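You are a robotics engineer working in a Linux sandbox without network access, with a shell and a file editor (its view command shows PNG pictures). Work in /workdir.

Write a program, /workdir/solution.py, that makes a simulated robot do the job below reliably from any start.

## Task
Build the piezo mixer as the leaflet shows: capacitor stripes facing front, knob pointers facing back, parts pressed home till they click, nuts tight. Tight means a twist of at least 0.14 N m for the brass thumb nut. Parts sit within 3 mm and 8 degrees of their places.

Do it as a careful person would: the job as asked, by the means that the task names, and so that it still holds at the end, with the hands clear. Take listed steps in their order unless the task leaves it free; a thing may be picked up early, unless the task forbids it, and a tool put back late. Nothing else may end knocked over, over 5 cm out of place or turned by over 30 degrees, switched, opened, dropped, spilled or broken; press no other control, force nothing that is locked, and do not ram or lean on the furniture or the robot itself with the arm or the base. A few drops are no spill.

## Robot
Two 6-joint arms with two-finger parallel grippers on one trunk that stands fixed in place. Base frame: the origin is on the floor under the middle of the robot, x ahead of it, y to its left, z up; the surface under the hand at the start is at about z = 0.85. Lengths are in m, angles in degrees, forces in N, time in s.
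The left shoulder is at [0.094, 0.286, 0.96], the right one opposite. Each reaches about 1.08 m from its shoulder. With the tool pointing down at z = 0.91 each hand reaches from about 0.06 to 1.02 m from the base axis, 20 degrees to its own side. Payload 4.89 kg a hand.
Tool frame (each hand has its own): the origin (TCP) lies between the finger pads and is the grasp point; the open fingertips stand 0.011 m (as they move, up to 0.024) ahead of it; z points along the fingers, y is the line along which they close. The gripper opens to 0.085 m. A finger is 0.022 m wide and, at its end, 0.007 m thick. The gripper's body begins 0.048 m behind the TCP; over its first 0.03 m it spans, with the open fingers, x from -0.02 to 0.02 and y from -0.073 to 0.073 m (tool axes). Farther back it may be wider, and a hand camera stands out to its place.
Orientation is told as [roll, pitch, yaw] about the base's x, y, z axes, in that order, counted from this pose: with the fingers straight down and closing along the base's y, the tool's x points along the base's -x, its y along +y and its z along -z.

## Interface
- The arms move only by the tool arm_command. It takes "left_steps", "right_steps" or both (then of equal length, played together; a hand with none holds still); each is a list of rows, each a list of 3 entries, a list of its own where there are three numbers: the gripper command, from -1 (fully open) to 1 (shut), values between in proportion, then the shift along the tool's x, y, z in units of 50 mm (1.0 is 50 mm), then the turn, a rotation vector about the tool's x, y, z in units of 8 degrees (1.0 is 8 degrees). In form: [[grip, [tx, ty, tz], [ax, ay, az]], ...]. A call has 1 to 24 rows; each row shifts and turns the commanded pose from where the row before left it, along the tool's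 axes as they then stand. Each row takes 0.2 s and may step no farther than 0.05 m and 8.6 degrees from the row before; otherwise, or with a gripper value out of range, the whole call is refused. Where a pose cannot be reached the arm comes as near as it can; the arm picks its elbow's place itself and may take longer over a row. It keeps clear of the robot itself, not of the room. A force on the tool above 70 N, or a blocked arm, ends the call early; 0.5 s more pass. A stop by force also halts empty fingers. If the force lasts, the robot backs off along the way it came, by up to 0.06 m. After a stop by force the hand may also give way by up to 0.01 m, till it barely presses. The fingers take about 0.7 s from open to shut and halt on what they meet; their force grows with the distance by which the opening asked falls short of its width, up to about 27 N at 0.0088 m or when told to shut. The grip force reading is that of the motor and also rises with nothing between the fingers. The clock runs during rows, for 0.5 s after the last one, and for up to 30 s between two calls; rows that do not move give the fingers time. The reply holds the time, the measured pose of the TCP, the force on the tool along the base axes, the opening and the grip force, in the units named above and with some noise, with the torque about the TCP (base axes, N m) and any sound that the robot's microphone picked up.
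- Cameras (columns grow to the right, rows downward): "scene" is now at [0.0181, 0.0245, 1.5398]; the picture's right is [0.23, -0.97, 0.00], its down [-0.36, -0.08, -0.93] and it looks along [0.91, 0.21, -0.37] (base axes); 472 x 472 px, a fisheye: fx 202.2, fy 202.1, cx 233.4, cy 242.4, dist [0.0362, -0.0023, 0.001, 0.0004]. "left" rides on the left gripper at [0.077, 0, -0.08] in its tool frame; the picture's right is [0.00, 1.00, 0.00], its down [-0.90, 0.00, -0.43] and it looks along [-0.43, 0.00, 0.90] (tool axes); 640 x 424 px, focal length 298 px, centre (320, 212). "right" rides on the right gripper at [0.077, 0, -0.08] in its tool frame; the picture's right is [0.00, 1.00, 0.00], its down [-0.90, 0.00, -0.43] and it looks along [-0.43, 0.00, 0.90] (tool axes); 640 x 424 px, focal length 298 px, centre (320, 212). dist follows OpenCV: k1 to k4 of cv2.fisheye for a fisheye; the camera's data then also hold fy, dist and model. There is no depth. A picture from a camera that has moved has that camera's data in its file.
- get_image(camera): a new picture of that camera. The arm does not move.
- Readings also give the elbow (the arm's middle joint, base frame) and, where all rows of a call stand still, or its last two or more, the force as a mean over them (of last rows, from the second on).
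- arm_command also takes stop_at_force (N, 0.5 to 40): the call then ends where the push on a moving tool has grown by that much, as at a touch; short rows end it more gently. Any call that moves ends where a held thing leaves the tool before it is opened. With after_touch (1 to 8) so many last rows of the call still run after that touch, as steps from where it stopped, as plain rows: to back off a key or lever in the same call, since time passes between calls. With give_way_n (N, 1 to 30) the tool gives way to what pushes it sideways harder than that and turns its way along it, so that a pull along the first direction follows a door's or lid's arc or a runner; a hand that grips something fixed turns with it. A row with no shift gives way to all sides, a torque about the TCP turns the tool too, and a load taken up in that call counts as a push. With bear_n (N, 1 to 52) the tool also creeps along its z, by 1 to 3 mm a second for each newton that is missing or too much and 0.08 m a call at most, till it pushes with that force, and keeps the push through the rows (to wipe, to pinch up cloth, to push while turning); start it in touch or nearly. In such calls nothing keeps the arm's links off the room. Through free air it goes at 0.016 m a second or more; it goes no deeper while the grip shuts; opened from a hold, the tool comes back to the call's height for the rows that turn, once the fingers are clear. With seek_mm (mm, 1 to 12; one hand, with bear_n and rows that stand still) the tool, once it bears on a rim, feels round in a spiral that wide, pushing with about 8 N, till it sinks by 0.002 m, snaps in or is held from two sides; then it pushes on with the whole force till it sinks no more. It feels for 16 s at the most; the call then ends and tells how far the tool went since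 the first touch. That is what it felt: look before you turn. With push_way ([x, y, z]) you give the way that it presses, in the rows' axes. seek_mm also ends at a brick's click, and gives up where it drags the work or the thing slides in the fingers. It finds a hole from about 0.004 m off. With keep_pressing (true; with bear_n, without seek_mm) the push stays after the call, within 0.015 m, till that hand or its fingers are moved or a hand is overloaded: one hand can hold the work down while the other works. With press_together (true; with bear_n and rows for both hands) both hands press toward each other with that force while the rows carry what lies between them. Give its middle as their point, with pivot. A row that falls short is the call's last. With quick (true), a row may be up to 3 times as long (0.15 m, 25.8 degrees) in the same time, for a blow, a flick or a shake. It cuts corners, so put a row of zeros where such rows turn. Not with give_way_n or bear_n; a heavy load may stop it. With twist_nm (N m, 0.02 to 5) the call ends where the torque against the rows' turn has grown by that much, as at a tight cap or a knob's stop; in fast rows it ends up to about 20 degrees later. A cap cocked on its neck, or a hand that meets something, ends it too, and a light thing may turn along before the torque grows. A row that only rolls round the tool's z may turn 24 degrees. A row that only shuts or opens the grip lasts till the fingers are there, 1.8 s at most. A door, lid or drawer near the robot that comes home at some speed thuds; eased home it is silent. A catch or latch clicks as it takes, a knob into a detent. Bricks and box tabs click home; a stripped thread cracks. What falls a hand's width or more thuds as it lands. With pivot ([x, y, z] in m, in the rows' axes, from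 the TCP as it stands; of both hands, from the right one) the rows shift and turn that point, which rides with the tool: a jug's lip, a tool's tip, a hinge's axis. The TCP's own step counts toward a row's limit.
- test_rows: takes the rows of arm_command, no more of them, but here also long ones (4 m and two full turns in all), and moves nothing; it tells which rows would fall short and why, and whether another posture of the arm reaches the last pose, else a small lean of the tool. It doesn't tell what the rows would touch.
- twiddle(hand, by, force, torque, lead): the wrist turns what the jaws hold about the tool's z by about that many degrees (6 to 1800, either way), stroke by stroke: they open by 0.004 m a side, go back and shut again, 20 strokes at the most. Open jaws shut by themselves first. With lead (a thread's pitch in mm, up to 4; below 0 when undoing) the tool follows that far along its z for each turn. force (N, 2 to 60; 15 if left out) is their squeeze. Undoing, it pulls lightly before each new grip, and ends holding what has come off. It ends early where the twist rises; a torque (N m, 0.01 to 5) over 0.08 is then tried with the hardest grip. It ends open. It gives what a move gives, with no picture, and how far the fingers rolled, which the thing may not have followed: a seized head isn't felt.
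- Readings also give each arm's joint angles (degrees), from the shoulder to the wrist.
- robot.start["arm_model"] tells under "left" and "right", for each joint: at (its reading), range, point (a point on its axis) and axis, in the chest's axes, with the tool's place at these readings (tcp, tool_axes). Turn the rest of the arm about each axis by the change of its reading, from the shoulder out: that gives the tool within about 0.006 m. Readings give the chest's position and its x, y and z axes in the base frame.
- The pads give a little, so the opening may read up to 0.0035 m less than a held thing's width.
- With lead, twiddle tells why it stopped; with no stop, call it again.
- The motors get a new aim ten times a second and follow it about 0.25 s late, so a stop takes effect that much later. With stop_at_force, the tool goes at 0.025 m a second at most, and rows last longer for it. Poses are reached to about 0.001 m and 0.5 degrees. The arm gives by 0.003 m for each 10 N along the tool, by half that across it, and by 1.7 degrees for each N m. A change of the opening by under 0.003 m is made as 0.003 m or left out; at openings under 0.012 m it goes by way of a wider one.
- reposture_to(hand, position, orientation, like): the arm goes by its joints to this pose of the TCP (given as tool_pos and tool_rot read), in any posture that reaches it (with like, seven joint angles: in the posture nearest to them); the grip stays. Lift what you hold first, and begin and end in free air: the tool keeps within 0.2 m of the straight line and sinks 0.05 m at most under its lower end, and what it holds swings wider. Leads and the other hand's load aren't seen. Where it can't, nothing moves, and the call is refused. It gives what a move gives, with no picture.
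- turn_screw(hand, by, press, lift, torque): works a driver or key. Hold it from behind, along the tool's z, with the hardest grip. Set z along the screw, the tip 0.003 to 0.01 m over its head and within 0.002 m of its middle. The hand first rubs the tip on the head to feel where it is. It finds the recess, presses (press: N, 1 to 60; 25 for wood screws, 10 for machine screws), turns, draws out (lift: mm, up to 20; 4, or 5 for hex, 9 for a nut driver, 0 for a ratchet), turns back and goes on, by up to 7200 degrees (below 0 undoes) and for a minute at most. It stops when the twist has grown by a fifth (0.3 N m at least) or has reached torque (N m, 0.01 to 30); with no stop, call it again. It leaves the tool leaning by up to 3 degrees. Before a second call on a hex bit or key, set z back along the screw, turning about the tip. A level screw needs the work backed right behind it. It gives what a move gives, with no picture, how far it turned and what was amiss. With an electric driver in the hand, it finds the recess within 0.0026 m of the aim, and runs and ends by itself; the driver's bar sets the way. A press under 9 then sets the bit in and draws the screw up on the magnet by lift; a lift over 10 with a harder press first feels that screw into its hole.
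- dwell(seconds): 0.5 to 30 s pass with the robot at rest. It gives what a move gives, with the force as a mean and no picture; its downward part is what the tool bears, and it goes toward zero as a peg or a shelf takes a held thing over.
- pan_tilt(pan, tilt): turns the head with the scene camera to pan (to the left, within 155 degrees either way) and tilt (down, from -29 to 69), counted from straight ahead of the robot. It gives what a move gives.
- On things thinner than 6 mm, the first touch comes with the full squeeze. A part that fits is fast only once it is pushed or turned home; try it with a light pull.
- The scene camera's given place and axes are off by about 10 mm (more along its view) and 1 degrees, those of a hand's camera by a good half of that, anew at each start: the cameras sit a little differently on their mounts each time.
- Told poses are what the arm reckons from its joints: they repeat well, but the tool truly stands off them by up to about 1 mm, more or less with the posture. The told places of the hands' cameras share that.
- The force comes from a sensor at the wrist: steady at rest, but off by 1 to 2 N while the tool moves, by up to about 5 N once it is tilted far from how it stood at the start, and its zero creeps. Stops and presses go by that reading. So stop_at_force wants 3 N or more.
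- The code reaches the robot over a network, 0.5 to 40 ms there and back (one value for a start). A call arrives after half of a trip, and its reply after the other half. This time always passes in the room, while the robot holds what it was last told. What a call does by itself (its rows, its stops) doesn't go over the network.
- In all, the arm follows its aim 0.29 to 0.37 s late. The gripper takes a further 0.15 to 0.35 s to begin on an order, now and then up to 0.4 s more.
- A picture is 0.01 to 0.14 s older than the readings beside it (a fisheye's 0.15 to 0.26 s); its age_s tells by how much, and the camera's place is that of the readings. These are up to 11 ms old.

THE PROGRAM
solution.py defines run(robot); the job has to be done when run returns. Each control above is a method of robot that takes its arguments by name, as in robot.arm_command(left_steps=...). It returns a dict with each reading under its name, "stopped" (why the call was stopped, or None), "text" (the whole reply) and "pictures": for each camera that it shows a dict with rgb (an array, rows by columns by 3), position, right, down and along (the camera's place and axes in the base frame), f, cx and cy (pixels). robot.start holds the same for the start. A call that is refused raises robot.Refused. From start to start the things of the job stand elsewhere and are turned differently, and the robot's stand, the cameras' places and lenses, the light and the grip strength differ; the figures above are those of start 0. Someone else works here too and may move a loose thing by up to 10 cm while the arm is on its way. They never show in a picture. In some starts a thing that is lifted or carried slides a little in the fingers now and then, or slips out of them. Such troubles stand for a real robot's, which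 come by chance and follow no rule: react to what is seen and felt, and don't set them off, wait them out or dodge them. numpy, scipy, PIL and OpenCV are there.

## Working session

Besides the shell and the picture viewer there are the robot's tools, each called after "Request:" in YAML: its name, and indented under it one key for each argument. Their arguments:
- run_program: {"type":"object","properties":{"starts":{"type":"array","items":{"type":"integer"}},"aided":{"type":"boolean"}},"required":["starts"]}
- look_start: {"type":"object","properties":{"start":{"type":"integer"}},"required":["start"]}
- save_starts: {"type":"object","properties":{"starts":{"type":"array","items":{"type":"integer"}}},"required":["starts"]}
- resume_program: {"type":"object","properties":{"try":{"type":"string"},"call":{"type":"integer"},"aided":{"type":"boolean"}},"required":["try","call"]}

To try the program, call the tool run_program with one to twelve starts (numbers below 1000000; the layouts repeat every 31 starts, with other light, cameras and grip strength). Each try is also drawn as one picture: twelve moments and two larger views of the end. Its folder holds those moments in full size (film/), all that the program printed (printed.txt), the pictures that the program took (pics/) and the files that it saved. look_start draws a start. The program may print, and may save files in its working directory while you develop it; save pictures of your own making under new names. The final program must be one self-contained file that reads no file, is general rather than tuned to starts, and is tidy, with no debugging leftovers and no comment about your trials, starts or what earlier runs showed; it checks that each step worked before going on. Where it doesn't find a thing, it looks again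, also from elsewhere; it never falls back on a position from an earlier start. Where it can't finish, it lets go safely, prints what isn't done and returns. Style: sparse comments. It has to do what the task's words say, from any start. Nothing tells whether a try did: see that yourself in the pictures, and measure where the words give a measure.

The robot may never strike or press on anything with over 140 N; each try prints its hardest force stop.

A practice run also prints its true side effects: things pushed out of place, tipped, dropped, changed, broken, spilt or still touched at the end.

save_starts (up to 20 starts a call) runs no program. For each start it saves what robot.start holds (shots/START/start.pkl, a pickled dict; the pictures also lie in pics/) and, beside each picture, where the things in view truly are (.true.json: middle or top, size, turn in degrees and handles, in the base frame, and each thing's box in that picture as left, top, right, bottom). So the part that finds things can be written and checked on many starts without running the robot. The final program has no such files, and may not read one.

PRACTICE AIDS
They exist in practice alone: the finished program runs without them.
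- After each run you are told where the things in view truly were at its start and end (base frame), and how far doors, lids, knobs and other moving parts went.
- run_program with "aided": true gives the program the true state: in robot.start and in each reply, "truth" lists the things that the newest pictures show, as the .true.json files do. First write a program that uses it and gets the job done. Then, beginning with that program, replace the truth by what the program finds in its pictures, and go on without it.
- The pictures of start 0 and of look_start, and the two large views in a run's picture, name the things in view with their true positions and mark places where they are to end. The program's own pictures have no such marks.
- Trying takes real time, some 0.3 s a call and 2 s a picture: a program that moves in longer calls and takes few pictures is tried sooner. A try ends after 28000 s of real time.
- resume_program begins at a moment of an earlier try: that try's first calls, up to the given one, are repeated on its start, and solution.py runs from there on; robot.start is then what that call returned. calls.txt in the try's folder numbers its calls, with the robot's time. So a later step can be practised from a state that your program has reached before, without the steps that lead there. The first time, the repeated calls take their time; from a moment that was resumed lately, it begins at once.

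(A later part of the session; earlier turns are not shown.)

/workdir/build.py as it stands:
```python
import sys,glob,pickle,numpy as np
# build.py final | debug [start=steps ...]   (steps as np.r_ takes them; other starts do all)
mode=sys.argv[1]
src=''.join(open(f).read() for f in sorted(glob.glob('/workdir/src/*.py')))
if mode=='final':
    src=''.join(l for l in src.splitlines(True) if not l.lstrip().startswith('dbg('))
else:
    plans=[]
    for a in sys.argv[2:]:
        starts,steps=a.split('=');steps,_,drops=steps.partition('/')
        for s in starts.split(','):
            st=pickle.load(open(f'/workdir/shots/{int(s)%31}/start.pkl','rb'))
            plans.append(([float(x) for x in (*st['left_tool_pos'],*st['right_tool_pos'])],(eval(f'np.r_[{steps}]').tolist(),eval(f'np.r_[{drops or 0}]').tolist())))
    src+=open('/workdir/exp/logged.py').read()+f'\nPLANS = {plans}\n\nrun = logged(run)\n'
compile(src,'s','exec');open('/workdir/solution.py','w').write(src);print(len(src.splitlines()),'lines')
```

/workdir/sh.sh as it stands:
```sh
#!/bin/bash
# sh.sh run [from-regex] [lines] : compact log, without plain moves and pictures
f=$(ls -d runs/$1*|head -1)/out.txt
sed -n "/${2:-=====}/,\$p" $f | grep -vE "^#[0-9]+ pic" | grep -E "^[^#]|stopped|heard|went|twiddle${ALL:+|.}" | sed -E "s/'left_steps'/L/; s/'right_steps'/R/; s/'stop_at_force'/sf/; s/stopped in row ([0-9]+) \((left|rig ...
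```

```bash
cd /workdir && cat src/45_bench.py src/50_room.py src/55_grasp.py
```

```text
GRID = np.stack(np.meshgrid(np.arange(0.1, 1.35, 0.005), np.arange(-0.5, 1, 0.005), [TABLE], indexing="ij"), -1)[:, :, 0]


class Thing:
    def __init__(self, name, form):
        self.name, self.form = name, form
        self.pose, self.level, self.last_seen, self.inspected, self.home = None, True, None, False, None

    @property
    def middle(self):
        return apply(self.pose, self.form.middle)

    @property
    def askew(self):
        """Whether a small thing lies otherwise than is usual for it."""
        usual = self.level and abs(self.pose[2, :3] @ self.form.rests[0][2]) > 0.9 and self.pose[2, 2] > -0.9
        return not self.form.large and not usual

    def lose(self):
        if self.pose is not None:
            self.pose, self.last_seen, self.inspected = None, self.middle, False


def table_map(views, paint):
    """The cells of the table's plane that show a paint in some view."""
    cells = np.zeros(GRID.shape[:2], np.uint8)
    for view in views:
        mask = np.uint8((LIKELIHOOD[PAINT[paint]] > LIKELIHOOD.min(0) + 1.5).take(view.code))
        cells |= cv2.remap(mask, np.float32(view.project(GRID)), None, cv2.INTER_NEAREST)
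    return cv2.morphologyEx(cells, cv2.MORPH_OPEN, disc(2))


def mat_edges(views):
    """The x of the mat's front and back and the y of its right and left, as far as the views show it."""
    count, label, stats, _ = cv2.connectedComponentsWithStats(table_map(views, "mat"))
    if count < 2:
        raise Trouble("the mat isn't in sight")
    mat = label == 1 + stats[1:, 4].argmax()
    return (*GRID[mat.sum(1) > 10, 0, 0][[0, -1]], *GRID[0, mat.sum(0) > 10, 1][[0, -1]])


class Bench:
    """What is known of the table and the things on it."""

    def __init__(self, things):
        self.things, self.furniture = things, []

    def measure(self, views):
        """Finds the mat, the walls at its left and back, the leaflet on it and the clutter to its right."""
        self.front, back, self.right, self.wall = mat_edges(views)
        x, y = GRID[..., 0], GRID[..., 1]
        paper = table_map(views, "paper") > table_map(views, "mat")
        paper &= (x > self.front + 0.2) & (y > self.right) & (y < self.wall)
        paper = cv2.morphologyEx(np.uint8(paper), cv2.MORPH_OPEN, np.ones((1, 69), np.uint8)) > 0
        rows = np.flatnonzero(paper.any(1))
        foot, left = (x[rows[0], 0] - 0.005, y[0, paper[rows[0]]].max()) if len(rows) else (back - 0.2, self.wall)
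        self.foot = foot
        foot, left, back, right, front = np.array([foot, left, back, self.right, self.front]) / MM
        solids = [box(foot + 100 + 5 * i, left - 210, 200 - 10 * i, 440, 17 * i, 17 * i + 17, "paper") for i in range(16)]
        solids += [box(back + 200, 0, 400, 2000, 0, 1000, "paper"), box(foot + 180, right - 300, 400, 600, 0, 320, "paper"),
                   box(front + 500, right - 335, 1000, 600, 0, 45, "paper")]
        self.furniture = [(Shape(solids, 2000, 2000), pose(TABLE * EZ))]

    def placed(self, *without):
        return self.furniture + [(t.form.shape, t.pose) for t in self.things if t.pose is not None and t not in without]

    def on_mat(self, point):
        return self.front < point[0] < self.foot + 0.15 and self.right < point[1] < self.wall

    def ground_at(self, point, form):
        """The relief of the large things if a part at a point may rest on one of them."""
        large = [(t.form.shape, t.pose) for t in self.things if t.form.large and t.pose is not None]
        near = [(shape, T) for shape, T in large if shape.depth(apply(inv(T), point)) < form.radius]
        return Relief(near, self.wall) if near and (form.stand or not form.large) else None

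    def show(self, views, *without):
        for view in views:
            view.expect(self.placed(*without))

    def find(self, views):
        """Looks for all things whose place isn't known, the large ones first."""
        lost = [t for t in self.things if t.pose is None]
        for group in [[t] for t in lost if t.form.large] + [[t for t in lost if not t.form.large]]:
            if not group:
                continue
            self.show(views)
            sites = self.sites(views, dict.fromkeys(t.form for t in group))
            worth = [[site[t.form][0] if t.form in site else 0 for site in sites] for t in group]
            for row, column in zip(*linear_sum_assignment(worth, maximize=True)):
                if worth[row][column] > 0.3:
                    thing, (_, T, level) = group[row], sites[column][group[row].form]
                    form, play = thing.form, thing.form.play(2, 3, level)
                    turned = [T @ pose(R=rot(EZ, angle)) for angle in (0, 180)[:1 + (thing.name in ("rack", "panel"))]]
                    fits = [refit(views, form, at, play, any_spin=True) for at in turned]
                    thing.pose, thing.level = max(fits, key=lambda fit: fit[1])[0], level
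                    if form.spin and abs(T[2, 2]) < 0.9:
                        thing.pose = right_way_round(views, form, thing.pose, play)
                    dbg("found", thing.name, thing.middle / MM, T[2, :3] * 10, level, round(worth[row][column], 2), ERR(thing))

    def sites(self, views, forms):
        """For each place where one of some forms may lie: how well each of them fits there, and how it would lie."""
        candidates = []
        for form in forms:
            for point in [p for p in sightings(views, form) if self.on_mat(p)][:2 if form.large else 8]:
                showing = [v for v in views if v.inside(v.project(point), -20 - 800 * form.radius)]
                T, level = pose_near(showing, form, point, self.ground_at(point, form))
                like, area = likeness(showing, form, T)
                free = not any(overlap(form, T, t.form, t.pose) for t in self.things if t.pose is not None)
                for twin in (t.middle for t in self.things if t.form is form and t.pose is not None):
                    free &= not any(form.shape.hides(apply(inv(T), [twin]), apply(inv(T), v.camera[:3, 3]))[0] for v in showing)
                if like > 0.3 and area > 120 and free and self.on_mat(apply(T, form.middle)):
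                    candidates.append((like * area, like, form, T, level))
        leaders, sites = [], []
        for odds, like, form, T, level in sorted(candidates, key=lambda c: -c[0]):
            same = [i for i, (_, other, at) in enumerate(leaders) if overlap(form, T, other, at) or overlap(other, at, form, T)]
            if not same:
                same = [len(sites)]
                leaders.append((odds, form, T))
                sites.append({})
            sites[same[0]].setdefault(form, (like * odds / leaders[same[0]][0], T, level))
        return sites

    def review(self, view, *without):
        """Looks anew for things that a view should show and doesn't, and for those that are missing."""
        for thing in [t for t in self.things if t.pose is not None and t not in without]:
            distance = np.linalg.norm(thing.middle - view.camera[:3, 3])
            if distance < 0.4 and view.inside(view.project(thing.middle), 20):
                self.show([view], thing)
                like, area = likeness([view], thing.form, thing.pose)
                if like < -0.2 and area > 0.5 * thing.form.area * (view.f / distance) ** 2:
                    dbg("DOUBT", thing.name, round(like, 2), int(area), ERR(thing))
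                    self.track(thing, [view], 3, 8)
        self.find([view])

    def track(self, thing, views, mm, degrees):
        """Refines the pose of a thing on the table from close views; false if they show that it isn't there."""
        form, upright = thing.form, abs(thing.pose[2, 2]) > 0.7
        self.show(views, thing)
        play = form.play(mm, degrees, thing.level) * (1, 1, 1, 1, 1, 1, upright)
        T, found = refit(views, form, thing.pose, play, any_spin=upright)
        like, area = likeness(views, form, T)
        dbg("  track", thing.name, DIFF(thing.pose, T), f"f{found:.2f} l{like:.2f}", int(area), ERR(thing, T))
        if area > (6000 if form.large else 300):
            if found > 0.3 and found + 0.2 * like > 0.5:
                thing.pose = T
            else:
                thing.lose()
        return thing.pose is not None

    def track_held(self, thing, view):
        """Refines the pose of a thing in the fingers, allowing for a slide only where the view shows one."""
        form, axes = thing.form, view.tool[:3, :3]
        self.show([view], thing)
        standing = abs(thing.pose[:3, 2] @ axes[:, 2]) > 0.7
        play = np.array([0.5, 0.3, 0.2, 0, 0.2, 0.3 * form.yaw, 2.5 * form.spin * standing])
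        T, found = refit([view], form, thing.pose, play, axes)
        play = np.array([1.5, 0.3, 3, 0, min(4, 0.2 / form.radius), 0.3 * form.yaw, 5 * form.spin * standing])
        slid, found_slid = refit([view], form, thing.pose, play, axes, any_spin=standing)
        dbg("  held", thing.name, DIFF(thing.pose, T, axes), f"f{found:.2f} l{likeness([view], form, T)[0]:.2f}", ERR(thing, T))
        distance, angle = gap_between(T, slid)
        dbg("    alt", DIFF(thing.pose, slid, axes), f"{found_slid - found:.2f}")
        if found_slid > found + 0.14 and (distance > 1.2 * MM or angle > 4):
            T, found = slid, found_slid
            dbg("  SLID", thing.name, DIFF(thing.pose, T, axes), f"f{found:.2f} l{likeness([view], form, T)[0]:.2f}", ERR(thing, T))
        if likeness([view], form, T)[1] > 300 and quality([view], form, T, found) < 0.3:
            raise Trouble(f"the {thing.name} sits askew in the fingers")
        thing.pose = T

    def relief(self, *without):
        return Relief(self.placed(*without), self.wall)

    def free_spots(self, relief):
        """Bare places on the mat, those that both hands reach best coming first."""
        points = GRID[::2, ::2].reshape(-1, 3)
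        x, y = points[:, 0], points[:, 1]
        points = points[(x > self.front + 0.07) & (x < self.foot - 0.1) & (y > self.right + 0.06) & (y < self.wall - 0.2)]
        points, spots = points[relief.under(points, 56) <= TABLE + MM], []
        for point in points[np.argsort(np.hypot(points[:, 0] - 0.42, points[:, 1] - 0.03))]:
            if len(spots) < 4 and all(np.linalg.norm(point - spot) > 0.07 for spot in spots):
                spots.append(point)
        return spots


def overlap(form, T, other, at):
    """Whether a good part of a thing would lie inside another."""
    core = 0.7 * form.body + 0.3 * form.middle
    return np.mean(other.shape.depth(apply(inv(at) @ T, core)) < -0.5 * MM) > 0.2


@functools.cache
def hand_points(opening_mm, shut_mm):
    """Points on the fingertips and on the rest of the hand, in the tool frame."""
    solids = finger_solids(opening_mm * MM, shut_mm * MM)
    tips, rest = Shape(solids[:4], 3, 4), Shape(solids[4:] + body_solids(), 8, 9)
    return [np.float32(np.concatenate([s.points, s.edges[:, :3], *s.corners])) for s in (tips, rest)]


def arm_points(side, q):
    """Points along the middle of the arm's links."""
    tool, corner = chain(side, q)
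    top, elbow, fore, fore_end, knee, wrist = np.moveaxis(corner, 1, 0)
    z, inward = tool[:, :3, 2], unit(knee - fore_end)
    links = ((top, elbow, 5), (fore - 0.035 * inward, fore_end, 10), (fore_end - 0.02 * inward, knee + 0.03 * inward, 5),
             (knee, wrist + 0.3 * (wrist - knee), 4), (wrist - 0.03 * z, wrist + 0.11 * z, 4))
    return np.concatenate([np.linspace(a, b, count, axis=1) for a, b, count in links], 1)


class Relief:
    """The heights of everything on the table in cells of 1 mm, and the wall on the left."""

    CORNER, CELLS = np.array([0.1, -0.6]), (1280, 1440)

    def __init__(self, placed, wall):
        self.wall = wall
        height = np.full(self.CELLS, TABLE, np.float32)
        for corners in sorted((apply(T, c) for shape, T in placed for c in shape.corners), key=lambda c: c[:, 2].max()):
            outline = np.rint(hull((corners[:, :2] - self.CORNER)[:, ::-1] / MM - 0.5)).astype(np.int32)
            cv2.fillConvexPoly(height, outline, max(TABLE, corners[:, 2].max()))
        self.maps = {0: (height, 1)}

    def widened(self, mm):
        if mm not in self.maps:
            cell = 1 if mm < 6 else 2 if mm < 20 else 8
            coarse = cv2.dilate(self.maps[0][0], np.ones((cell, cell), np.uint8), anchor=(0, 0))[::cell, ::cell]
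            self.maps[mm] = cv2.dilate(coarse, disc(round(mm / cell))), cell
        return self.maps[mm]

    def under(self, points, mm):
        height, cell = self.widened(mm)
        i, j = (np.clip(((points[..., k] - self.CORNER[k]) / (cell * MM)).astype(np.int32), 0, height.shape[k] - 1)
                for k in (0, 1))
        return height[i, j]

    def above(self, poses, points, mm):
        """For each pose: how far the points stay above all that lies within mm to their side."""
        poses = np.float32(poses).reshape(-1, 4, 4)
        world = points @ poses[:, :3, :3].transpose(0, 2, 1) + poses[:, None, :3, 3]
        clear = (world[..., 2] - self.under(world, mm)).min(1)
        return np.where(world[..., 1].max(1) < self.wall - 5 * MM, clear, -1)

    def arm_clear(self, side, q):
        points = arm_points(side, q)
        return ((points[..., 2] - 0.055 > self.under(points, 48)) & (points[..., 1] < self.wall - 0.055)).all(1)

    def room_for(self, tools, opening, shut, margin=2):
        """0 where the hand doesn't fit at a tool pose, 1 where it just fits, 2 where it has room to spare."""
        tips, rest = hand_points(round(opening / MM), round(shut / MM))
        fits = (self.above(tools, tips, margin) > (margin - 1.5) * MM) & (self.above(tools, rest, 3 * margin) > 1.5 * margin * MM)
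        room = fits.astype(int)
        if fits.any():
            room[fits] += (self.above(tools[fits], tips, 5) > 0.5 * MM) & (self.above(tools[fits], rest, 12) > 7 * MM)
        return room

    def headroom(self, tools, opening, load=None):
        """How far hand and load stay above what they might brush on their way."""
        points = np.concatenate(hand_points(5 * math.ceil(opening / MM / 5 - 0.1), 5 * math.floor(opening / MM / 5)))[::2]
        return self.above(tools, points if load is None else np.r_[points, np.float32(load)], 12)

    def transit(self, side, start, goal, opening, load=None):
        """Tool poses from one set of joint angles to another, lifted over what lies between."""
        t = np.linspace(0, 1, 61)[:, None]
        ease, bump = np.clip(1.3 * t - 0.15, 0, 1), np.clip(np.minimum(t, 1 - t) / 0.2, 0, 1)
        needed = np.minimum(15 * MM, self.headroom(chain(side, [start, goal])[0], opening, load).min() - 3 * MM)
        for lift, swing in ((0, 0), (3, 0), (6, 0), (6, 8), (10, 0), (15, 0), (15, 12), (25, 0), (25, 20)):
            q = start + (ease if lift else t) * (goal - start) + bump * (swing * SIDE[side], -lift, 0, -lift, 0, 0)
            tools = chain(side, q)[0]
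            if ((q > np.minimum(JOINT_LOW, np.minimum(start, goal)) - 4).all() and self.arm_clear(side, q[4:-4]).all()
                    and self.headroom(tools[2:-2], opening, load).min() > needed):
                return thinned(tools)
        return None


def thinned(tools):
    """Few poses that follow the same way, each within one row of the last."""
    kept = [tools[0]]
    for tool, following in zip(tools[1:], tools[2:]):
        distance, angle = gap_between(kept[-1], following)
        if distance > 0.045 or angle > 8.2:
            kept += line(kept[-1], tool, 0.046, 8.3)
    return kept[1:] + line(kept[-1], tools[-1], 0.046, 8.3)


FINGER_GAP, RELEASE_GAP = 5 * MM, 3.5 * MM


class Grasps:
    """Ways to pinch a part: tool poses in its frame, with widths and costs."""

    def __init__(self, pinches, angles=range(0, 360, 5)):
        """angles: of the fingers about the closing axis; at 0 they lie across the part, at 90 they point down it."""
        rows = []
        for axis, width, middle, deep, cost in pinches:
            for angle in angles:
                z = rot(axis, angle) @ np.cross(axis, EZ)
                rows.append(np.r_[np.cross(axis, z), axis, z, np.r_[middle, width, deep] * MM, cost])
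        rows = np.array(rows)
        self.axes, self.middle = rows[:, :9].reshape(-1, 3, 3).transpose(0, 2, 1), rows[:, 9:12]
        self.width, self.deep, self.cost = rows[:, 12], rows[:, 13:14], rows[:, 14]

    def where(self, chosen):
        some = copy.copy(self)
        vars(some).update({name: values[chosen] for name, values in vars(self).items()})
        return some

    def clear_of(self, floors):
        """Tool poses with the fingertips kept above floors (normal and height in the part's frame), and their costs."""
        x, y, z = np.moveaxis(self.axes, 2, 0)
        tip = self.middle + self.deep * z
        usable = np.ones(len(tip), bool)
        for normal, height in [*floors] * 2:
            low = tip @ normal - 11 * MM * np.abs(x @ normal) - (self.width / 2 + 12 * MM) * np.abs(y @ normal)
            way = normal - (y @ normal)[:, None] * y
            tip = tip + way * (np.maximum(height - low, 0) / np.maximum(way @ normal, 0.1))[:, None]
            usable &= z @ normal < -0.35
        past, aside = dot(tip - self.middle, z), np.abs(dot(tip - self.middle, x))
        usable &= (past > 0) & (aside < 11 * MM)
        tools = np.tile(np.eye(4), (len(tip), 1, 1))
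        tools[:, :3, :3], tools[:, :3, 3] = self.axes, tip - finger_reach(self.width)[:, None] * z
        cost = self.cost + 0.4 * np.maximum(5 - past / MM, 0) + 0.3 * np.maximum(aside / MM - 5, 0)
        return tools[usable], self.width[usable], cost[usable]


def flat_pinches(axis, width, height, deep, cost=0.0, y=0.0):
    """Pinches of two faces at a height of the part (mm), with the fingertips reaching deep past that point."""
    return [(s * axis, width, (0, y, height), deep, cost) for s in (-1, 1)]


def round_pinches(width, height, deep, cost=0.0, angles=range(0, 360, 10)):
    return [(rot(EZ, angle) @ EY, width, (0, 0, height), deep, cost) for angle in angles]


def loose_pinches(points):
    """Level pinches across a thing however it lies, given by points about its middle; skew ones cost more."""
    axes, pinches = np.array([rot(EZ, angle) @ EY for angle in range(0, 360, 10)]), []
    for aside in (0, -7, 7):
        spans = [points[np.abs(points @ np.cross(axis, EZ) / MM - aside) < 11] @ axis / MM for axis in axes]
        widths = np.array([np.ptp(span) for span in spans])
        skew = widths - np.min([np.roll(widths, k) for k in range(-4, 5)], 0)
        pinches += [(axis, np.ceil(width), axis * (span.min() + width / 2) + aside * np.cross(axis, EZ) + 2 * EZ,
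                     9, (extra + abs(aside)) / 2) for axis, span, width, extra in zip(axes, spans, widths, skew)]
    return pinches


def level_floor(at, height=TABLE):
    """A plane just over a height, in the frame of a part at a pose."""
    return at[2, :3], height + 2 * MM - at[2, 3]


def posture(side, tools, lift=0.05):
    """Joint angles at tool poses, and what each costs: infinite where it, or the way up from it, is out of reach."""
    q, fine = joints_for(side, tools)
    high, fine_high = joints_for(side, shifted(tools, lift * EZ))
    lean = np.degrees(np.arccos(np.clip(-tools[:, 2, 2], -1, 1)))
    cost = (lean / 30) ** 2 + np.maximum(30 - high[:, 2], 0) / 10 + np.maximum(np.abs(q[:, 5]) - 150, 0) / 15
    return q, np.where(fine & fine_high & (lean < 68) & (np.abs(high - q).max(1) < 45), cost, np.inf)


class Carry:
    """One hand's plan to take a part from one pose to another."""

    def __init__(self, arm, grasp, width, end, cost):
        self.arm, self.grasp, self.width, self.end, self.cost = arm, grasp, width, end, cost
        self.loose = False


def plan_carry(arm, grasps, start, ends, floors, relief, extra=None):
    """The cheapest carry from start to any of ends, or None; extra gives further costs of grasps."""
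    around = relief.under(start[:3, 3] + 0.022 * SPINS[::9, :3, 0], 4).round(3)
    heights = {TABLE, *around[around < start[2, 3] + 0.02].astype(float).round(3)}
    held, width, cost = map(np.concatenate, zip(*(grasps.clear_of([level_floor(start, h), *floors]) for h in heights)))
    if not len(held):
        return None
    q_pick, pick_cost = posture(arm.side, start @ held)
    cost = cost + pick_cost + 6 * np.abs((start @ held)[:, 2, 1]) + np.abs(q_pick[:, 5] - arm.joints[5]) / 600
    if extra:
        cost = cost + extra(held)
    usable = np.isfinite(cost) & relief.arm_clear(arm.side, q_pick)
    if not usable.any():
        return None
    held, width, cost, q_pick = held[usable], width[usable], cost[usable], q_pick[usable]
    places = (np.array(ends)[:, None] @ held).reshape(-1, 4, 4)
    of = np.tile(np.arange(len(held)), len(ends))
    q_place, place_cost = posture(arm.side, places)
    total = cost[of] + place_cost + np.abs(q_place[:, 5] - q_pick[of, 5]) / 400
    order = np.argsort(total)[:np.isfinite(total).sum()]
    pick_room, best = np.full(len(held), -1), None
    for first in range(0, len(order), 60):
        batch = order[first:first + 60]
        if best and total[batch[0]] >= best.cost:
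            break
        batch = batch[relief.arm_clear(arm.side, q_place[batch])]
        for w in np.unique(width[of[batch]]):
            some = batch[width[of[batch]] == w]
            new = np.unique(of[some][pick_room[of[some]] < 0])
            pick_room[new] = relief.room_for(start @ held[new], w + 2 * FINGER_GAP, w)
            some = some[pick_room[of[some]] > 0]
            for k, room in zip(some, relief.room_for(places[some], w + 2 * RELEASE_GAP, w)):
                price = total[k] + 1.5 * (2 - pick_room[of[k]]) + 0.7 * (2 - room)
                if room and (best is None or price < best.cost):
                    best = Carry(arm, held[of[k]], w, ends[k // len(held)], price)
    return best
```

```bash
cd /workdir && cat src/60_arm.py src/65_kinds.py src/70_route.py
```

```text
class Arm:
    def __init__(self, robot, side):
        self.robot, self.side = robot, side
        self.grip, self.mount, self.tint = -1.0, LENS, None
        self.load, self.held, self.width, self.clicked = None, np.eye(4), 0.0, False
        self.read(robot.start)

    def read(self, reply):
        side = self.side
        turn = Rotation.from_euler("xyz", reply[f"{side}_tool_rot"], degrees=True).as_matrix()
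        self.tool = pose(reply[f"{side}_tool_pos"], turn @ DOWN)
        self.joints = np.array(reply[f"{side}_joint angles"])[[0, 1, 3, 4, 5, 6]]
        self.opening = float(np.clip(reply[f"{side}_gripper_width"], 0, 0.085))
        self.squeeze = reply[f"{side}_gripper_force"]
        self.stopped = reply["stopped"] or ""
        self.clicked |= any(sound in str(reply.get("heard")) for sound in ("snap", "click"))
        if self.load:
            self.load.pose = self.tool @ self.held

    def follow(self, tools, rest=0, **options):
        """Moves through tool poses, then stands still for so many rows; false if it was stopped."""
        steps = [inv(a) @ b for a, b in zip([self.tool, *tools], tools)] + [np.eye(4)] * rest
        rows = [[self.grip, (s[:3, 3] / 0.05).tolist(), (rotvec(s[:3, :3]) / 8).tolist()] for s in steps]
        return self.send(rows, **options)

    def send(self, rows, **options):
        for first in range(0, len(rows), 24):
            self.read(self.robot.arm_command(**{f"{self.side}_steps": rows[first:first + 24]}, **options))
            if self.load and self.opening < self.width / 4:
                raise Trouble(f"the {self.load.name} slipped out of the fingers")
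            if self.stopped:
                return False
        return True

    def roll(self, degrees, **options):
        count = math.ceil(abs(degrees) / 23.9)
        return self.send([[self.grip, [0, 0, 0], [0, 0, degrees / count / 8]]] * count, **options)

    def swivel(self, point, degrees, step, **options):
        """Turns the tool about the vertical through a point."""
        angles = np.linspace(0, degrees, math.ceil(abs(degrees) / step) + 1)[1:]
        return self.follow([pose(point, rot(EZ, angle)) @ pose(-point) @ self.tool for angle in angles], **options)

    def move(self, goal, step=0.03, rest=0, **options):
        return self.follow(line(self.tool, goal, step), rest, **options)

    def settle(self, goal):
        for _ in range(2):
            if gap_between(self.tool, goal)[0] > 0.5 * MM:
                self.move(goal, stop_at_force=6)

    def set_opening(self, opening):
        self.grip = float(np.clip(1 - opening / 0.0425, -1, 1))

    def jaws(self, opening):
        self.set_opening(opening)
        self.follow([], rest=1)

    def grasp(self, thing, carry):
        """Shuts the jaws, which centre the thing and lay it flat between them."""
        self.jaws(0)
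        if not (carry.width / 4 if carry.loose else carry.width - 4 * MM) < self.opening < carry.width + 4 * MM:
            raise Trouble(f"the fingers didn't close on the {thing.name} as expected")
        off = inv(self.tool) @ thing.pose @ carry.grasp
        self.held = pose(off[:3, 3] * (1, 0, 1), rot(EY, rotvec(off[:3, :3])[1])) @ inv(carry.grasp)
        self.load, self.width = thing, carry.width
        thing.pose = self.tool @ self.held

    def release(self, gap=RELEASE_GAP):
        self.load = None
        self.jaws(self.width + 2 * gap)

    def load_points(self):
        return apply(self.held, self.load.form.body) if self.load else None

    def press(self, force, rest=6, **options):
        """Pushes straight down."""
        self.follow([], rest, bear_n=force, push_way=(-self.tool[2, :3]).tolist(), **options)

    def look(self):
        return self.view(self.robot.get_image(camera=self.side)["pictures"][self.side])

    def view(self, picture):
        view = View(picture, self.tool, self.mount, self.tint)
        view.hands, self.tint = [(finger_shape(round(self.opening / MM)), self.tool)], view.tint
        return view

    def calibrate(self):
        """Finds how the camera sits on its mount from the open fingers in the first picture."""
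        tips = Shape(fingertip_solids(self.opening), 1, 20)
        view = View(self.robot.start["pictures"][self.side], self.tool, LENS, np.ones(3))
        view.mount = rough_mount(view, tips)
        seen, _ = fit_edges([view], tips, self.tool, spread(10, 0.7), (2, 1.2, 0.8))
        self.mount = inv(seen) @ view.camera


@functools.cache
def finger_shape(opening_mm):
    return Shape(finger_solids(opening_mm * MM), 50, 50)


def on_chassis(place, height, yaw=0):
    return pose(np.r_[place, height] * MM, rot(EZ, yaw))


class Kind:
    """A kind of part: how it is held, how its seat takes it and which turns of it are alike.

    Above its seat it first touches at the height rim; the fingertips stay above floor in its own frame (mm).
    Parts that never lie upright have grasps to give them to the other hand with.
    """

    def __init__(self, name, form, pinches, floor, rim, turns=(0,), lean=25, force=27, give=None):
        self.name, self.form, self.grasps, self.give = name, form, Grasps(pinches), give
        self.floor, self.rim, self.lean, self.force = (EZ, floor * MM), rim * MM, lean, force
        self.turns = [pose(R=rot(EZ, turn)) for turn in turns]

    def steep(self, grasps):
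        """Costs of grasps for putting the part in."""
        lean = np.degrees(np.arccos(np.clip(-grasps[:, 2, 2], -1, 1)))
        return np.where(lean < self.lean + 1, lean / 25, np.inf)


def leaflet_steps():
    """The parts and their seats on the chassis, in the leaflet's order."""
    upright, on_side, on_head = np.eye(3), rot(EX, 90), rot(EX, 180)
    rolled = [upright, *(on_side @ rot(EZ, angle) for angle in range(0, 360, 60)), on_head]
    battery = Kind("battery", Form(battery_solids(), "teal", 4.5, [upright, on_side, rot(EY, -90)], by_marks=print_up),
                   flat_pinches(EY, 26, 10, 8), 7, 6)
    beside_stripe = ((range(70, 111, 10), 0), ((0, 180), 1), (range(250, 291, 10), 2))
    capacitor = Kind("capacitor", Form(capacitor_solids(), "purple", 3.5, rolled, spin=1),
                     [p for angles, cost in beside_stripe for height, deep, more in ((13, 8, 0), (19, 5, 1.5))
                      for p in round_pinches(21.3, height, deep, cost + more, angles)], 3, 7,
                     give=Grasps(round_pinches(21.3, -1, 8, angles=range(0, 360, 5)), [0]))
    module = Kind("module", Form(module_solids(), "orange", 4.5, [upright, on_side, on_head]),
                  [p for axis in (EX, EY) for p in flat_pinches(axis, 27.8, 8, 8) + flat_pinches(axis, 27.8, 11, 3, 1)],
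                  2.5, 6.6, range(0, 360, 90))
    panel = Kind("panel", Form(panel_solids(), "grey", 8, stand=12), flat_pinches(EX, 53, 12, 8, y=6), 5, 13.7, lean=35, force=8)
    nut = Kind("nut", Form(nut_solids(), "brass", 3, [upright, on_side], yaw=0), round_pinches(20, 5, 3), 2, 9.8,
               range(0, 360, 30), lean=0, force=8)
    steps = [(battery, on_chassis(BATTERY_BAY, BOARD + 0.7))]
    steps += [(capacitor, on_chassis(place, SOCKET_TOP + 0.4)) for place in CAP_SOCKETS]
    steps += [(module, on_chassis(MODULE_SOCKET, SOCKET_TOP + 0.4))]
    for colour, x in CHANNEL_X.items():
        sides = flat_pinches(EY, 39, 15.7, 8) + flat_pinches(EY, 39, 15.7, 2.5, 1)
        card = Kind(f"{colour} card", Form(card_solids(colour), colour, 4, [rot(EY, 90), on_head]),
                    flat_pinches(EX, 11.6, 19.7, 7) + sides, 4.7, 6.5, (0, 180), give=Grasps(sides, range(-15, 16, 5)))
        steps += [(card, on_chassis((x, 0), SLOT_TOP + 0.7))]
    steps += [(panel, on_chassis((0, 0), POST_TOP - 0.4))] + [(nut, on_chassis(place, POST_TOP + 1.7)) for place in POSTS]
    for colour, place in SHAFTS.items():
        across = 27.4 if colour == "black" else 19.4
        form = Form(knob_solids(colour, across), colour, 3, rolled, spin=1, by_marks=functools.partial(pointed, across / 2))
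        knob = Kind(f"{colour} knob", form, round_pinches(across, 8, 5), 3, 10.2, force=19)
        steps += [(knob, on_chassis(place, POST_TOP + 3.5))]
    return steps


def cheapest(carries):
    return min(filter(None, carries), key=lambda carry: carry.cost, default=None)


def price(route):
    """How awkward one carry or a hand-over is; the slant that each hand-over has doesn't count."""
    return sum(carry.cost for carry in route) - 5 * (len(route) - 1) if route else np.inf


class Planner:
    """Finds the way of one part to its seat: in one hand, from hand to hand, or first to a stop-over."""

    def __init__(self, arms, bench, kind, thing, seats):
        self.arms, self.kind, self.seats, self.start = arms, kind, seats, thing.pose
        self.relief = bench.relief(thing)
        self.spots = bench.free_spots(self.relief)

    def carry(self, grasps, start, ends, floors=(), extra=None):
        return cheapest(plan_carry(arm, grasps, start, ends, floors, self.relief, extra) for arm in self.arms)

    def finish(self, start):
        """The one or two carries that bring the part from a pose into its seat, or None."""
        kind = self.kind
        direct = self.carry(kind.grasps, start, self.seats, [kind.floor], kind.steep)
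        routes = [direct and [direct]]
        if kind.give and price(routes[0]) > 4:
            routes += [self.hand_over(start, *pair) for pair in (self.arms, self.arms[::-1])]
        return min(routes, key=price)

    def hand_over(self, start, giver, taker):
        side = SIDE[taker.side]
        give = plan_carry(giver, self.kind.give, start, [start], [], self.relief)
        for spot in self.spots if give else ():
            offer = pose(spot + 0.085 * EZ, rot(EX, 45 * side) @ rot(EZ, 90 * side) @ DOWN)
            q, cost = posture(giver.side, offer[None])
            if np.isfinite(cost[0]) and self.relief.arm_clear(giver.side, q)[0]:
                give.end = offer @ inv(give.grasp)
                if take := self.take_over(taker, give.end, give.grasp, give.width):
                    return [give, take]
        return None

    def take_over(self, taker, start, other_grasp, other_width):
        """The carry that takes the part at a pose out of the other hand and into its seat."""
        kind, fingers = self.kind, finger_shape(round(other_width / MM))
        width = round(kind.grasps.width.min() / MM)
        tips = hand_points(width + 14, width)[0][::3]

        def clear_of_giver(grasps):
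            cost = kind.steep(grasps)
            usable = np.flatnonzero(np.isfinite(cost))
            into = inv(other_grasp) @ grasps[usable]
            gap = fingers.depth(tips @ into[:, :3, :3].transpose(0, 2, 1) + into[:, None, :3, 3]).min(1)
            cost[usable] += np.where(gap > 2 * MM, np.maximum(5 - gap / MM, 0) / 3, np.inf)
            return cost

        grasps = kind.grasps.where(kind.grasps.width < (width + 2) * MM)
        return plan_carry(taker, grasps, start, self.seats, [kind.floor], self.relief, clear_of_giver)

    def stop_over(self, limit):
        """A carry to a bare spot from where the part goes on at a price under limit, or at least lies nearer to upright."""
        form, start, fallback = self.kind.form, self.start, None
        rests = [rest for rest in form.rests if not (self.kind.give and rest[2, 2] > 0.9)]
        for spot in self.spots[:2]:
            for rest in rests:
                ends = list(form.lying(spot, [rest], 30))
                while ends and (carry := self.carry(self.kind.grasps, start, ends, [level_floor(ends[0])])):
                    if max(price(self.finish(carry.end)), carry.cost) < limit:
                        return carry
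                    if rest[2, 2] > start[2, 2] + 0.5 and limit == np.inf:
                        fallback = fallback or carry
                    ends = [end for end in ends if gap_between(end, carry.end)[1] > 40]
        return fallback

    def fetch(self):
        """A carry that brings the part to a bare spot in whatever pinch reaches it, tipped towards its usual way of lying."""
        form, start = self.kind.form, self.start
        middle = pose(apply(start, form.middle))
        grasps = Grasps(loose_pinches(apply(start, form.shape.points) - middle[:3, 3]), range(30, 155, 10))
        up = start[:3, :3] @ form.rests[0][2]
        up = -up if up[2] < 0 and self.kind.name.endswith(("card", "nut")) else up
        lean = math.degrees(math.acos(np.clip(up[2], -1, 1))) * (self.kind.name != "capacitor")
        for tip in sorted({min(lean, most) * (lean > 25) for most in (70, 50, 0)}, reverse=True):
            turns = [rot(EZ, yaw) @ rot(unit(np.cross(up + 1e-6, EZ)), tip) @ start[:3, :3] for yaw in range(0, 360, 45)]
            ends = [end @ inv(start) @ middle for spot in self.spots[:2] for end in form.rested(form.at(spot, np.array(turns)))]
            if ends and (carry := self.carry(grasps, middle, ends, [level_floor(ends[0])])):
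                carry.grasp, carry.end = inv(start) @ middle @ carry.grasp, carry.end @ inv(middle) @ start
                carry.loose = True
                return carry
        return None
```

```bash
cd /workdir && W=190 bash sh.sh 016_start14 '^#150 ' 45; echo ------; W=190 bash sh.sh 016_start15 '^#9[0-9] ' 40
```

```text
 offered [-0.2 0 -0.1 0 -0.5 -0.5] f0.70 l-0.51 E[0.3 0.5 -0.4] tilt 45/46 yaw 0.3
 held cap [-0.3 0.1 0 0 0 1 ] f0.77 l-1.45 E[0.4 0.4 -0.2] tilt 45/45 yaw -0.2
 alt [-0.4 0 -0.3 0 -0.8 1.4] 0.02
 held cap [0.1 0 0 0 0 -0.1] f0.79 l-0.86 E[-0.1 -0.1 0.6] tilt 0/1 yaw -0.2
 alt [0.5 0 -0.3 0 0.8 -0.1] 0.01
 track chassis [-1.4 0.5 0 0 0 0.2] f0.65 l1.53 102506 E[-0.1 0.2 0 ] tilt 0/0 yaw 0.2
 held cap [0 0 0 0 0 -0.1] f0.79 l-0.29 E[0.2 0.1 0.5] tilt 0/1 yaw 0.3
 alt [0.1 0 -0.3 0 -0.3 -0.1] 0.00
 track chassis [0.5 0.1 0 0 0 -0.1] f0.62 l1.47 158969 E[0.4 0.3 0 ] tilt 0/0 yaw 0.1
#167 t317.7 {L: 6, sf: 5} p[0.822, 0.1672, 0.9218] F[0.4, -0.3, 0.8] w21.6 g25.1 STOP@3
 touched [0.2 -0.1 7.6 0 -0.3 -0.4] E[0.3 0.3 -0.4] tilt 0/1 yaw -0.2
#168 t334.9 {L: 6, 'bear_n': 20.418, 'seek_mm': 4} p[0.8258, 0.1679, 0.9135] F[-7.0, 0.1, 7.6] w21.6 g25.5 went: [0.0037, 0.0009, -0.0066]
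 pressed False [3.6 0.8 -0.7 0.3 0.3 -1.1] E[1.9 0.2 -3.7] tilt 0/12 yaw -0.9
 held cap [-0.1 0.1 0 0 0 -0.3] f0.45 l-0.12 E[1.9 0.3 -3.7] tilt 0/12 yaw -0.7
 alt [1.3 0.1 -3.5 0 6.2 -0.3] 0.23
 SLID cap [1.3 0.1 -3.5 0 6.2 -0.3] f0.67 l-0.18 E[1.6 0.2 -0.3] tilt 6/12 yaw -0.5
 track chassis [-0.4 0 0 0 0 0.1] f0.62 l1.58 171830 E[0 0.3 0 ] tilt 0/0 yaw 0.3
 tapped False 1.8488874575109948
TROUBLE the cap didn't click home
 track chassis [-0.4 0.3 0 0 0 0 ] f0.68 l1.51 111729 E[-0.4 0.7 0 ] tilt 0/0 yaw 0.3
 seated cap [1.4 -0.1 3.4 0 0 0.2] f0.67 l-0.55 E[-0.2 0.8 2.3] tilt 0/6 yaw 0.5
#184 t360.5 {L: 16, sf: 36} p[0.8188, 0.1676, 0.9252] F[-10.9, 1.0, 23.6] w0.0 g14.8 heard: snap
 tapped True 0.04330606314906227
 track chassis [0.2 0.2 0 0 0 0 ] f0.66 l1.46 116019 E[-0.3 0.8 0 ] tilt 0/0 yaw 0.2
 seated cap [0.1 -0.3 1.4 0 0 -0.2] f0.76 l-0.75 E[-0.3 0.7 1.3] tilt 0/1 yaw 0.0
===== yellow card cpu 72
plan yellow card True [('right', (3.4), ([-19.9, 0 , 17 , 10 , 0 , -0.9])), ('left', (5.7), ([0 , 0 , 37.2, 0 , 0 , -10 ]))]
 track yellow card [0.5 -1.8 0 0 0 -0.5] f0.81 l1.66 3064 E[-0.4 -0.8 -0.2] tilt 90/90 yaw -0.4
 track yellow card [0.6 0 0 0 0 -0.2] f0.80 l1.49 5882 E[0.2 -0.8 -0.2] tilt 90/90 yaw -0.5
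 held yellow card [0.2 0.1 0 0 0 0 ] f0.76 l1.32 E[0.2 -0.6 -0.2] tilt 90/90 yaw -40.6
 alt [0.2 0.1 0.1 0 -0.6 0 ] 0.01
SABOTAGE 20 24
TROUBLE the yellow card slipped out of the fingers
found yellow card [541.5 90.9 855.8] [-10 0 0] True 1.86 E[-0.5 0.9 -0.2] tilt 90/90 yaw -0.1
plan yellow card True [('right', (0.7), ([-19 , 0 , 15.7, 10 , 0 , 0 ])), ('left', (6.5), ([0 , 0 , 37.2, 0 , 0 , -10 ]))]
 track yellow card [0.4 -1.7 0 0 0 0.3] f0.83 l1.64 3277 E[-0.1 -0.7 -0.2] tilt 90/90 yaw 0.2
 track yellow card [0.3 -0.1 0 0 0 -0.1] f0.79 l1.41 6118 E[0.2 -0.8 -0.2] tilt 90/90 yaw 0.1
 held yellow card [0.1 0.1 0 0 0 0 ] f0.83 l0.99 E[0 -0.7 -0.2] tilt 90/90 yaw 81.2
 alt [0.1 0.1 0.1 0 -0.6 0 ] 0.01
SABOTAGE 10 24
TROUBLE the yellow card slipped out of the fingers
found yellow card [455.7 118.1 855.8] [-10 0 0] True 1.74 E[-0.3 0.1 -0.2] tilt 90/90 yaw 14.4
plan yellow card True [('right', (0.6), ([-19 , 0 , 15.7, 10 , 0 , 0 ])), ('left', (6.5), ([0 , 0 , 37.2, 0 , 0 , -10 ]))]
 track yellow card [0.2 0.6 0 0 0 0.6] f0.83 l1.69 3329 E[-0.1 0.7 -0.2] tilt 90/90 yaw 15.0
 track yellow card [0.3 -0.8 0 0 0 -0.1] f0.81 l1.47 6078 E[0.2 -0.1 -0.2] tilt 90/90 yaw 14.8
------
 track black knob [-0.5 0 0 0 0 -0.2] f0.63 l1.60 1246 E[0.8 -1 -0.2] tilt 0/0 yaw -0.4
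 track black knob [-0.2 -0.4 0 0 0 1.6] f0.69 l1.51 1405 E[0.6 -1.4 -0.2] tilt 0/0 yaw 1.2
 held black knob [-0.2 0 0 0 0 0 ] f0.50 l0.27 E[0.5 -1.6 -0.2] tilt 0/0 yaw 1.1
 alt [-0.1 0 -0.4 -6.9 0 82.6] -0.05
 held black knob [0.4 0.1 0.1 -0.1 0 0.7] f0.72 l1.48 E[1.4 -0.4 -0.2] tilt 0/1 yaw 0.8
 alt [0.1 0 0.5 -0.1 -0.3 1.7] 0.00
 track chassis [-0.1 0.2 0 0 0 -0.1] f0.59 l1.86 94132 E[0.5 -0.1 0 ] tilt 0/0 yaw -0.5
 held black knob [0 0 0 0 0 0.5] f0.73 l1.44 E[0.6 -0.5 -0.8] tilt 0/0 yaw 0.3
 alt [-0.1 0 0.2 -0.1 -0.1 1.2] 0.01
 track chassis [0 0 0 0 0 0] f0.57 l1.77 103262 E[0.4 -0.1 0 ] tilt 0/0 yaw -0.5
 touched [0.5 -0.2 0.6 0 0 -0.2] E[0.6 -0.8 -0.5] tilt 0/0 yaw 0.4
#107 t188.4 {L: 10, 'bear_n': 19} p[0.6348, 0.0852, 0.94] F[-3.7, 2.2, 20.1] w26.9 g27.0 heard: snap
 pressed True [0.7 -0.4 -1.1 0.2 -0.1 -0.2] E[1.7 -1 -1.2] tilt 0/0 yaw 3.4
 track chassis [-0.1 -0.3 0 0 0 -0.1] f0.56 l1.85 105557 E[0.3 -0.4 0 ] tilt 0/0 yaw -0.5
 seated black knob [0.4 -0.3 -0.8 0 0 -2.7] f0.74 l1.37 E[1.2 -1.1 -0.9] tilt 0/0 yaw 0.8
```

```bash
cd /workdir && W=170 bash sh.sh 016_start13 '^#70 ' 24; export OMP_NUM_THREADS=1 PYTHONPATH=/workdir:$PYTHONPATH; python build.py debug
```

```text
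TROUBLE the battery slipped out of the fingers
 print [np.float32(0.7)]
 print []
found battery [468 175.6 858.4] [0 0 10] True 1.71 E[-1 0.6 -0.6] tilt 0/0 yaw -0.1
plan battery True [('left', (0.9), ([0., 0., 31., 0., 0., -10]))]
 print [np.float32(0.86)]
 print []
 track battery [1 0 0 0 0 0.5] f0.83 l1.70 3172 E[0 0.6 -0.6] tilt 0/0 yaw 0.4
 print [np.float32(0.97)]
 print []
 track battery [0 0.1 0 0 0 -0.2] f0.85 l1.73 5559 E[0 0.7 -0.6] tilt 0/0 yaw 0.2
 print [np.float32(1.09)]
 print []
 held battery [-0.2 0.1 0 0 0 0 ] f0.71 l1.71 E[0.2 0.7 -0.6] tilt 0/0 yaw 0.1
 alt [-1.4 0 1.1 0 -0.8 0 ] 0.14
 print [np.float32(1.09)]
 print []
 held battery [0.2 0 0.1 0 0 0 ] f0.68 l1.21 E[0.3 0.1 1.6] tilt 0/1 yaw 0.4
 alt [-0.3 0 1.8 0 1.5 0 ] 0.16
 SLID battery [-0.3 0 1.8 0 1.5 0 ] f0.84 l1.31 E[1 0.2 -0.2] tilt 1/1 yaw 0.4
 track chassis [0.5 0.2 0 0 0 0 ] f0.80 l1.68 63292 E[-0.3 0.5 0 ] tilt 0/0 yaw 0.1
 print [np.float32(1.02)]
 print []
 held battery [0 0.1 0 0 0 0 ] f0.87 l1.58 E[0.8 0.9 -0.9] tilt 0/1 yaw 0.1
2166 lines
```

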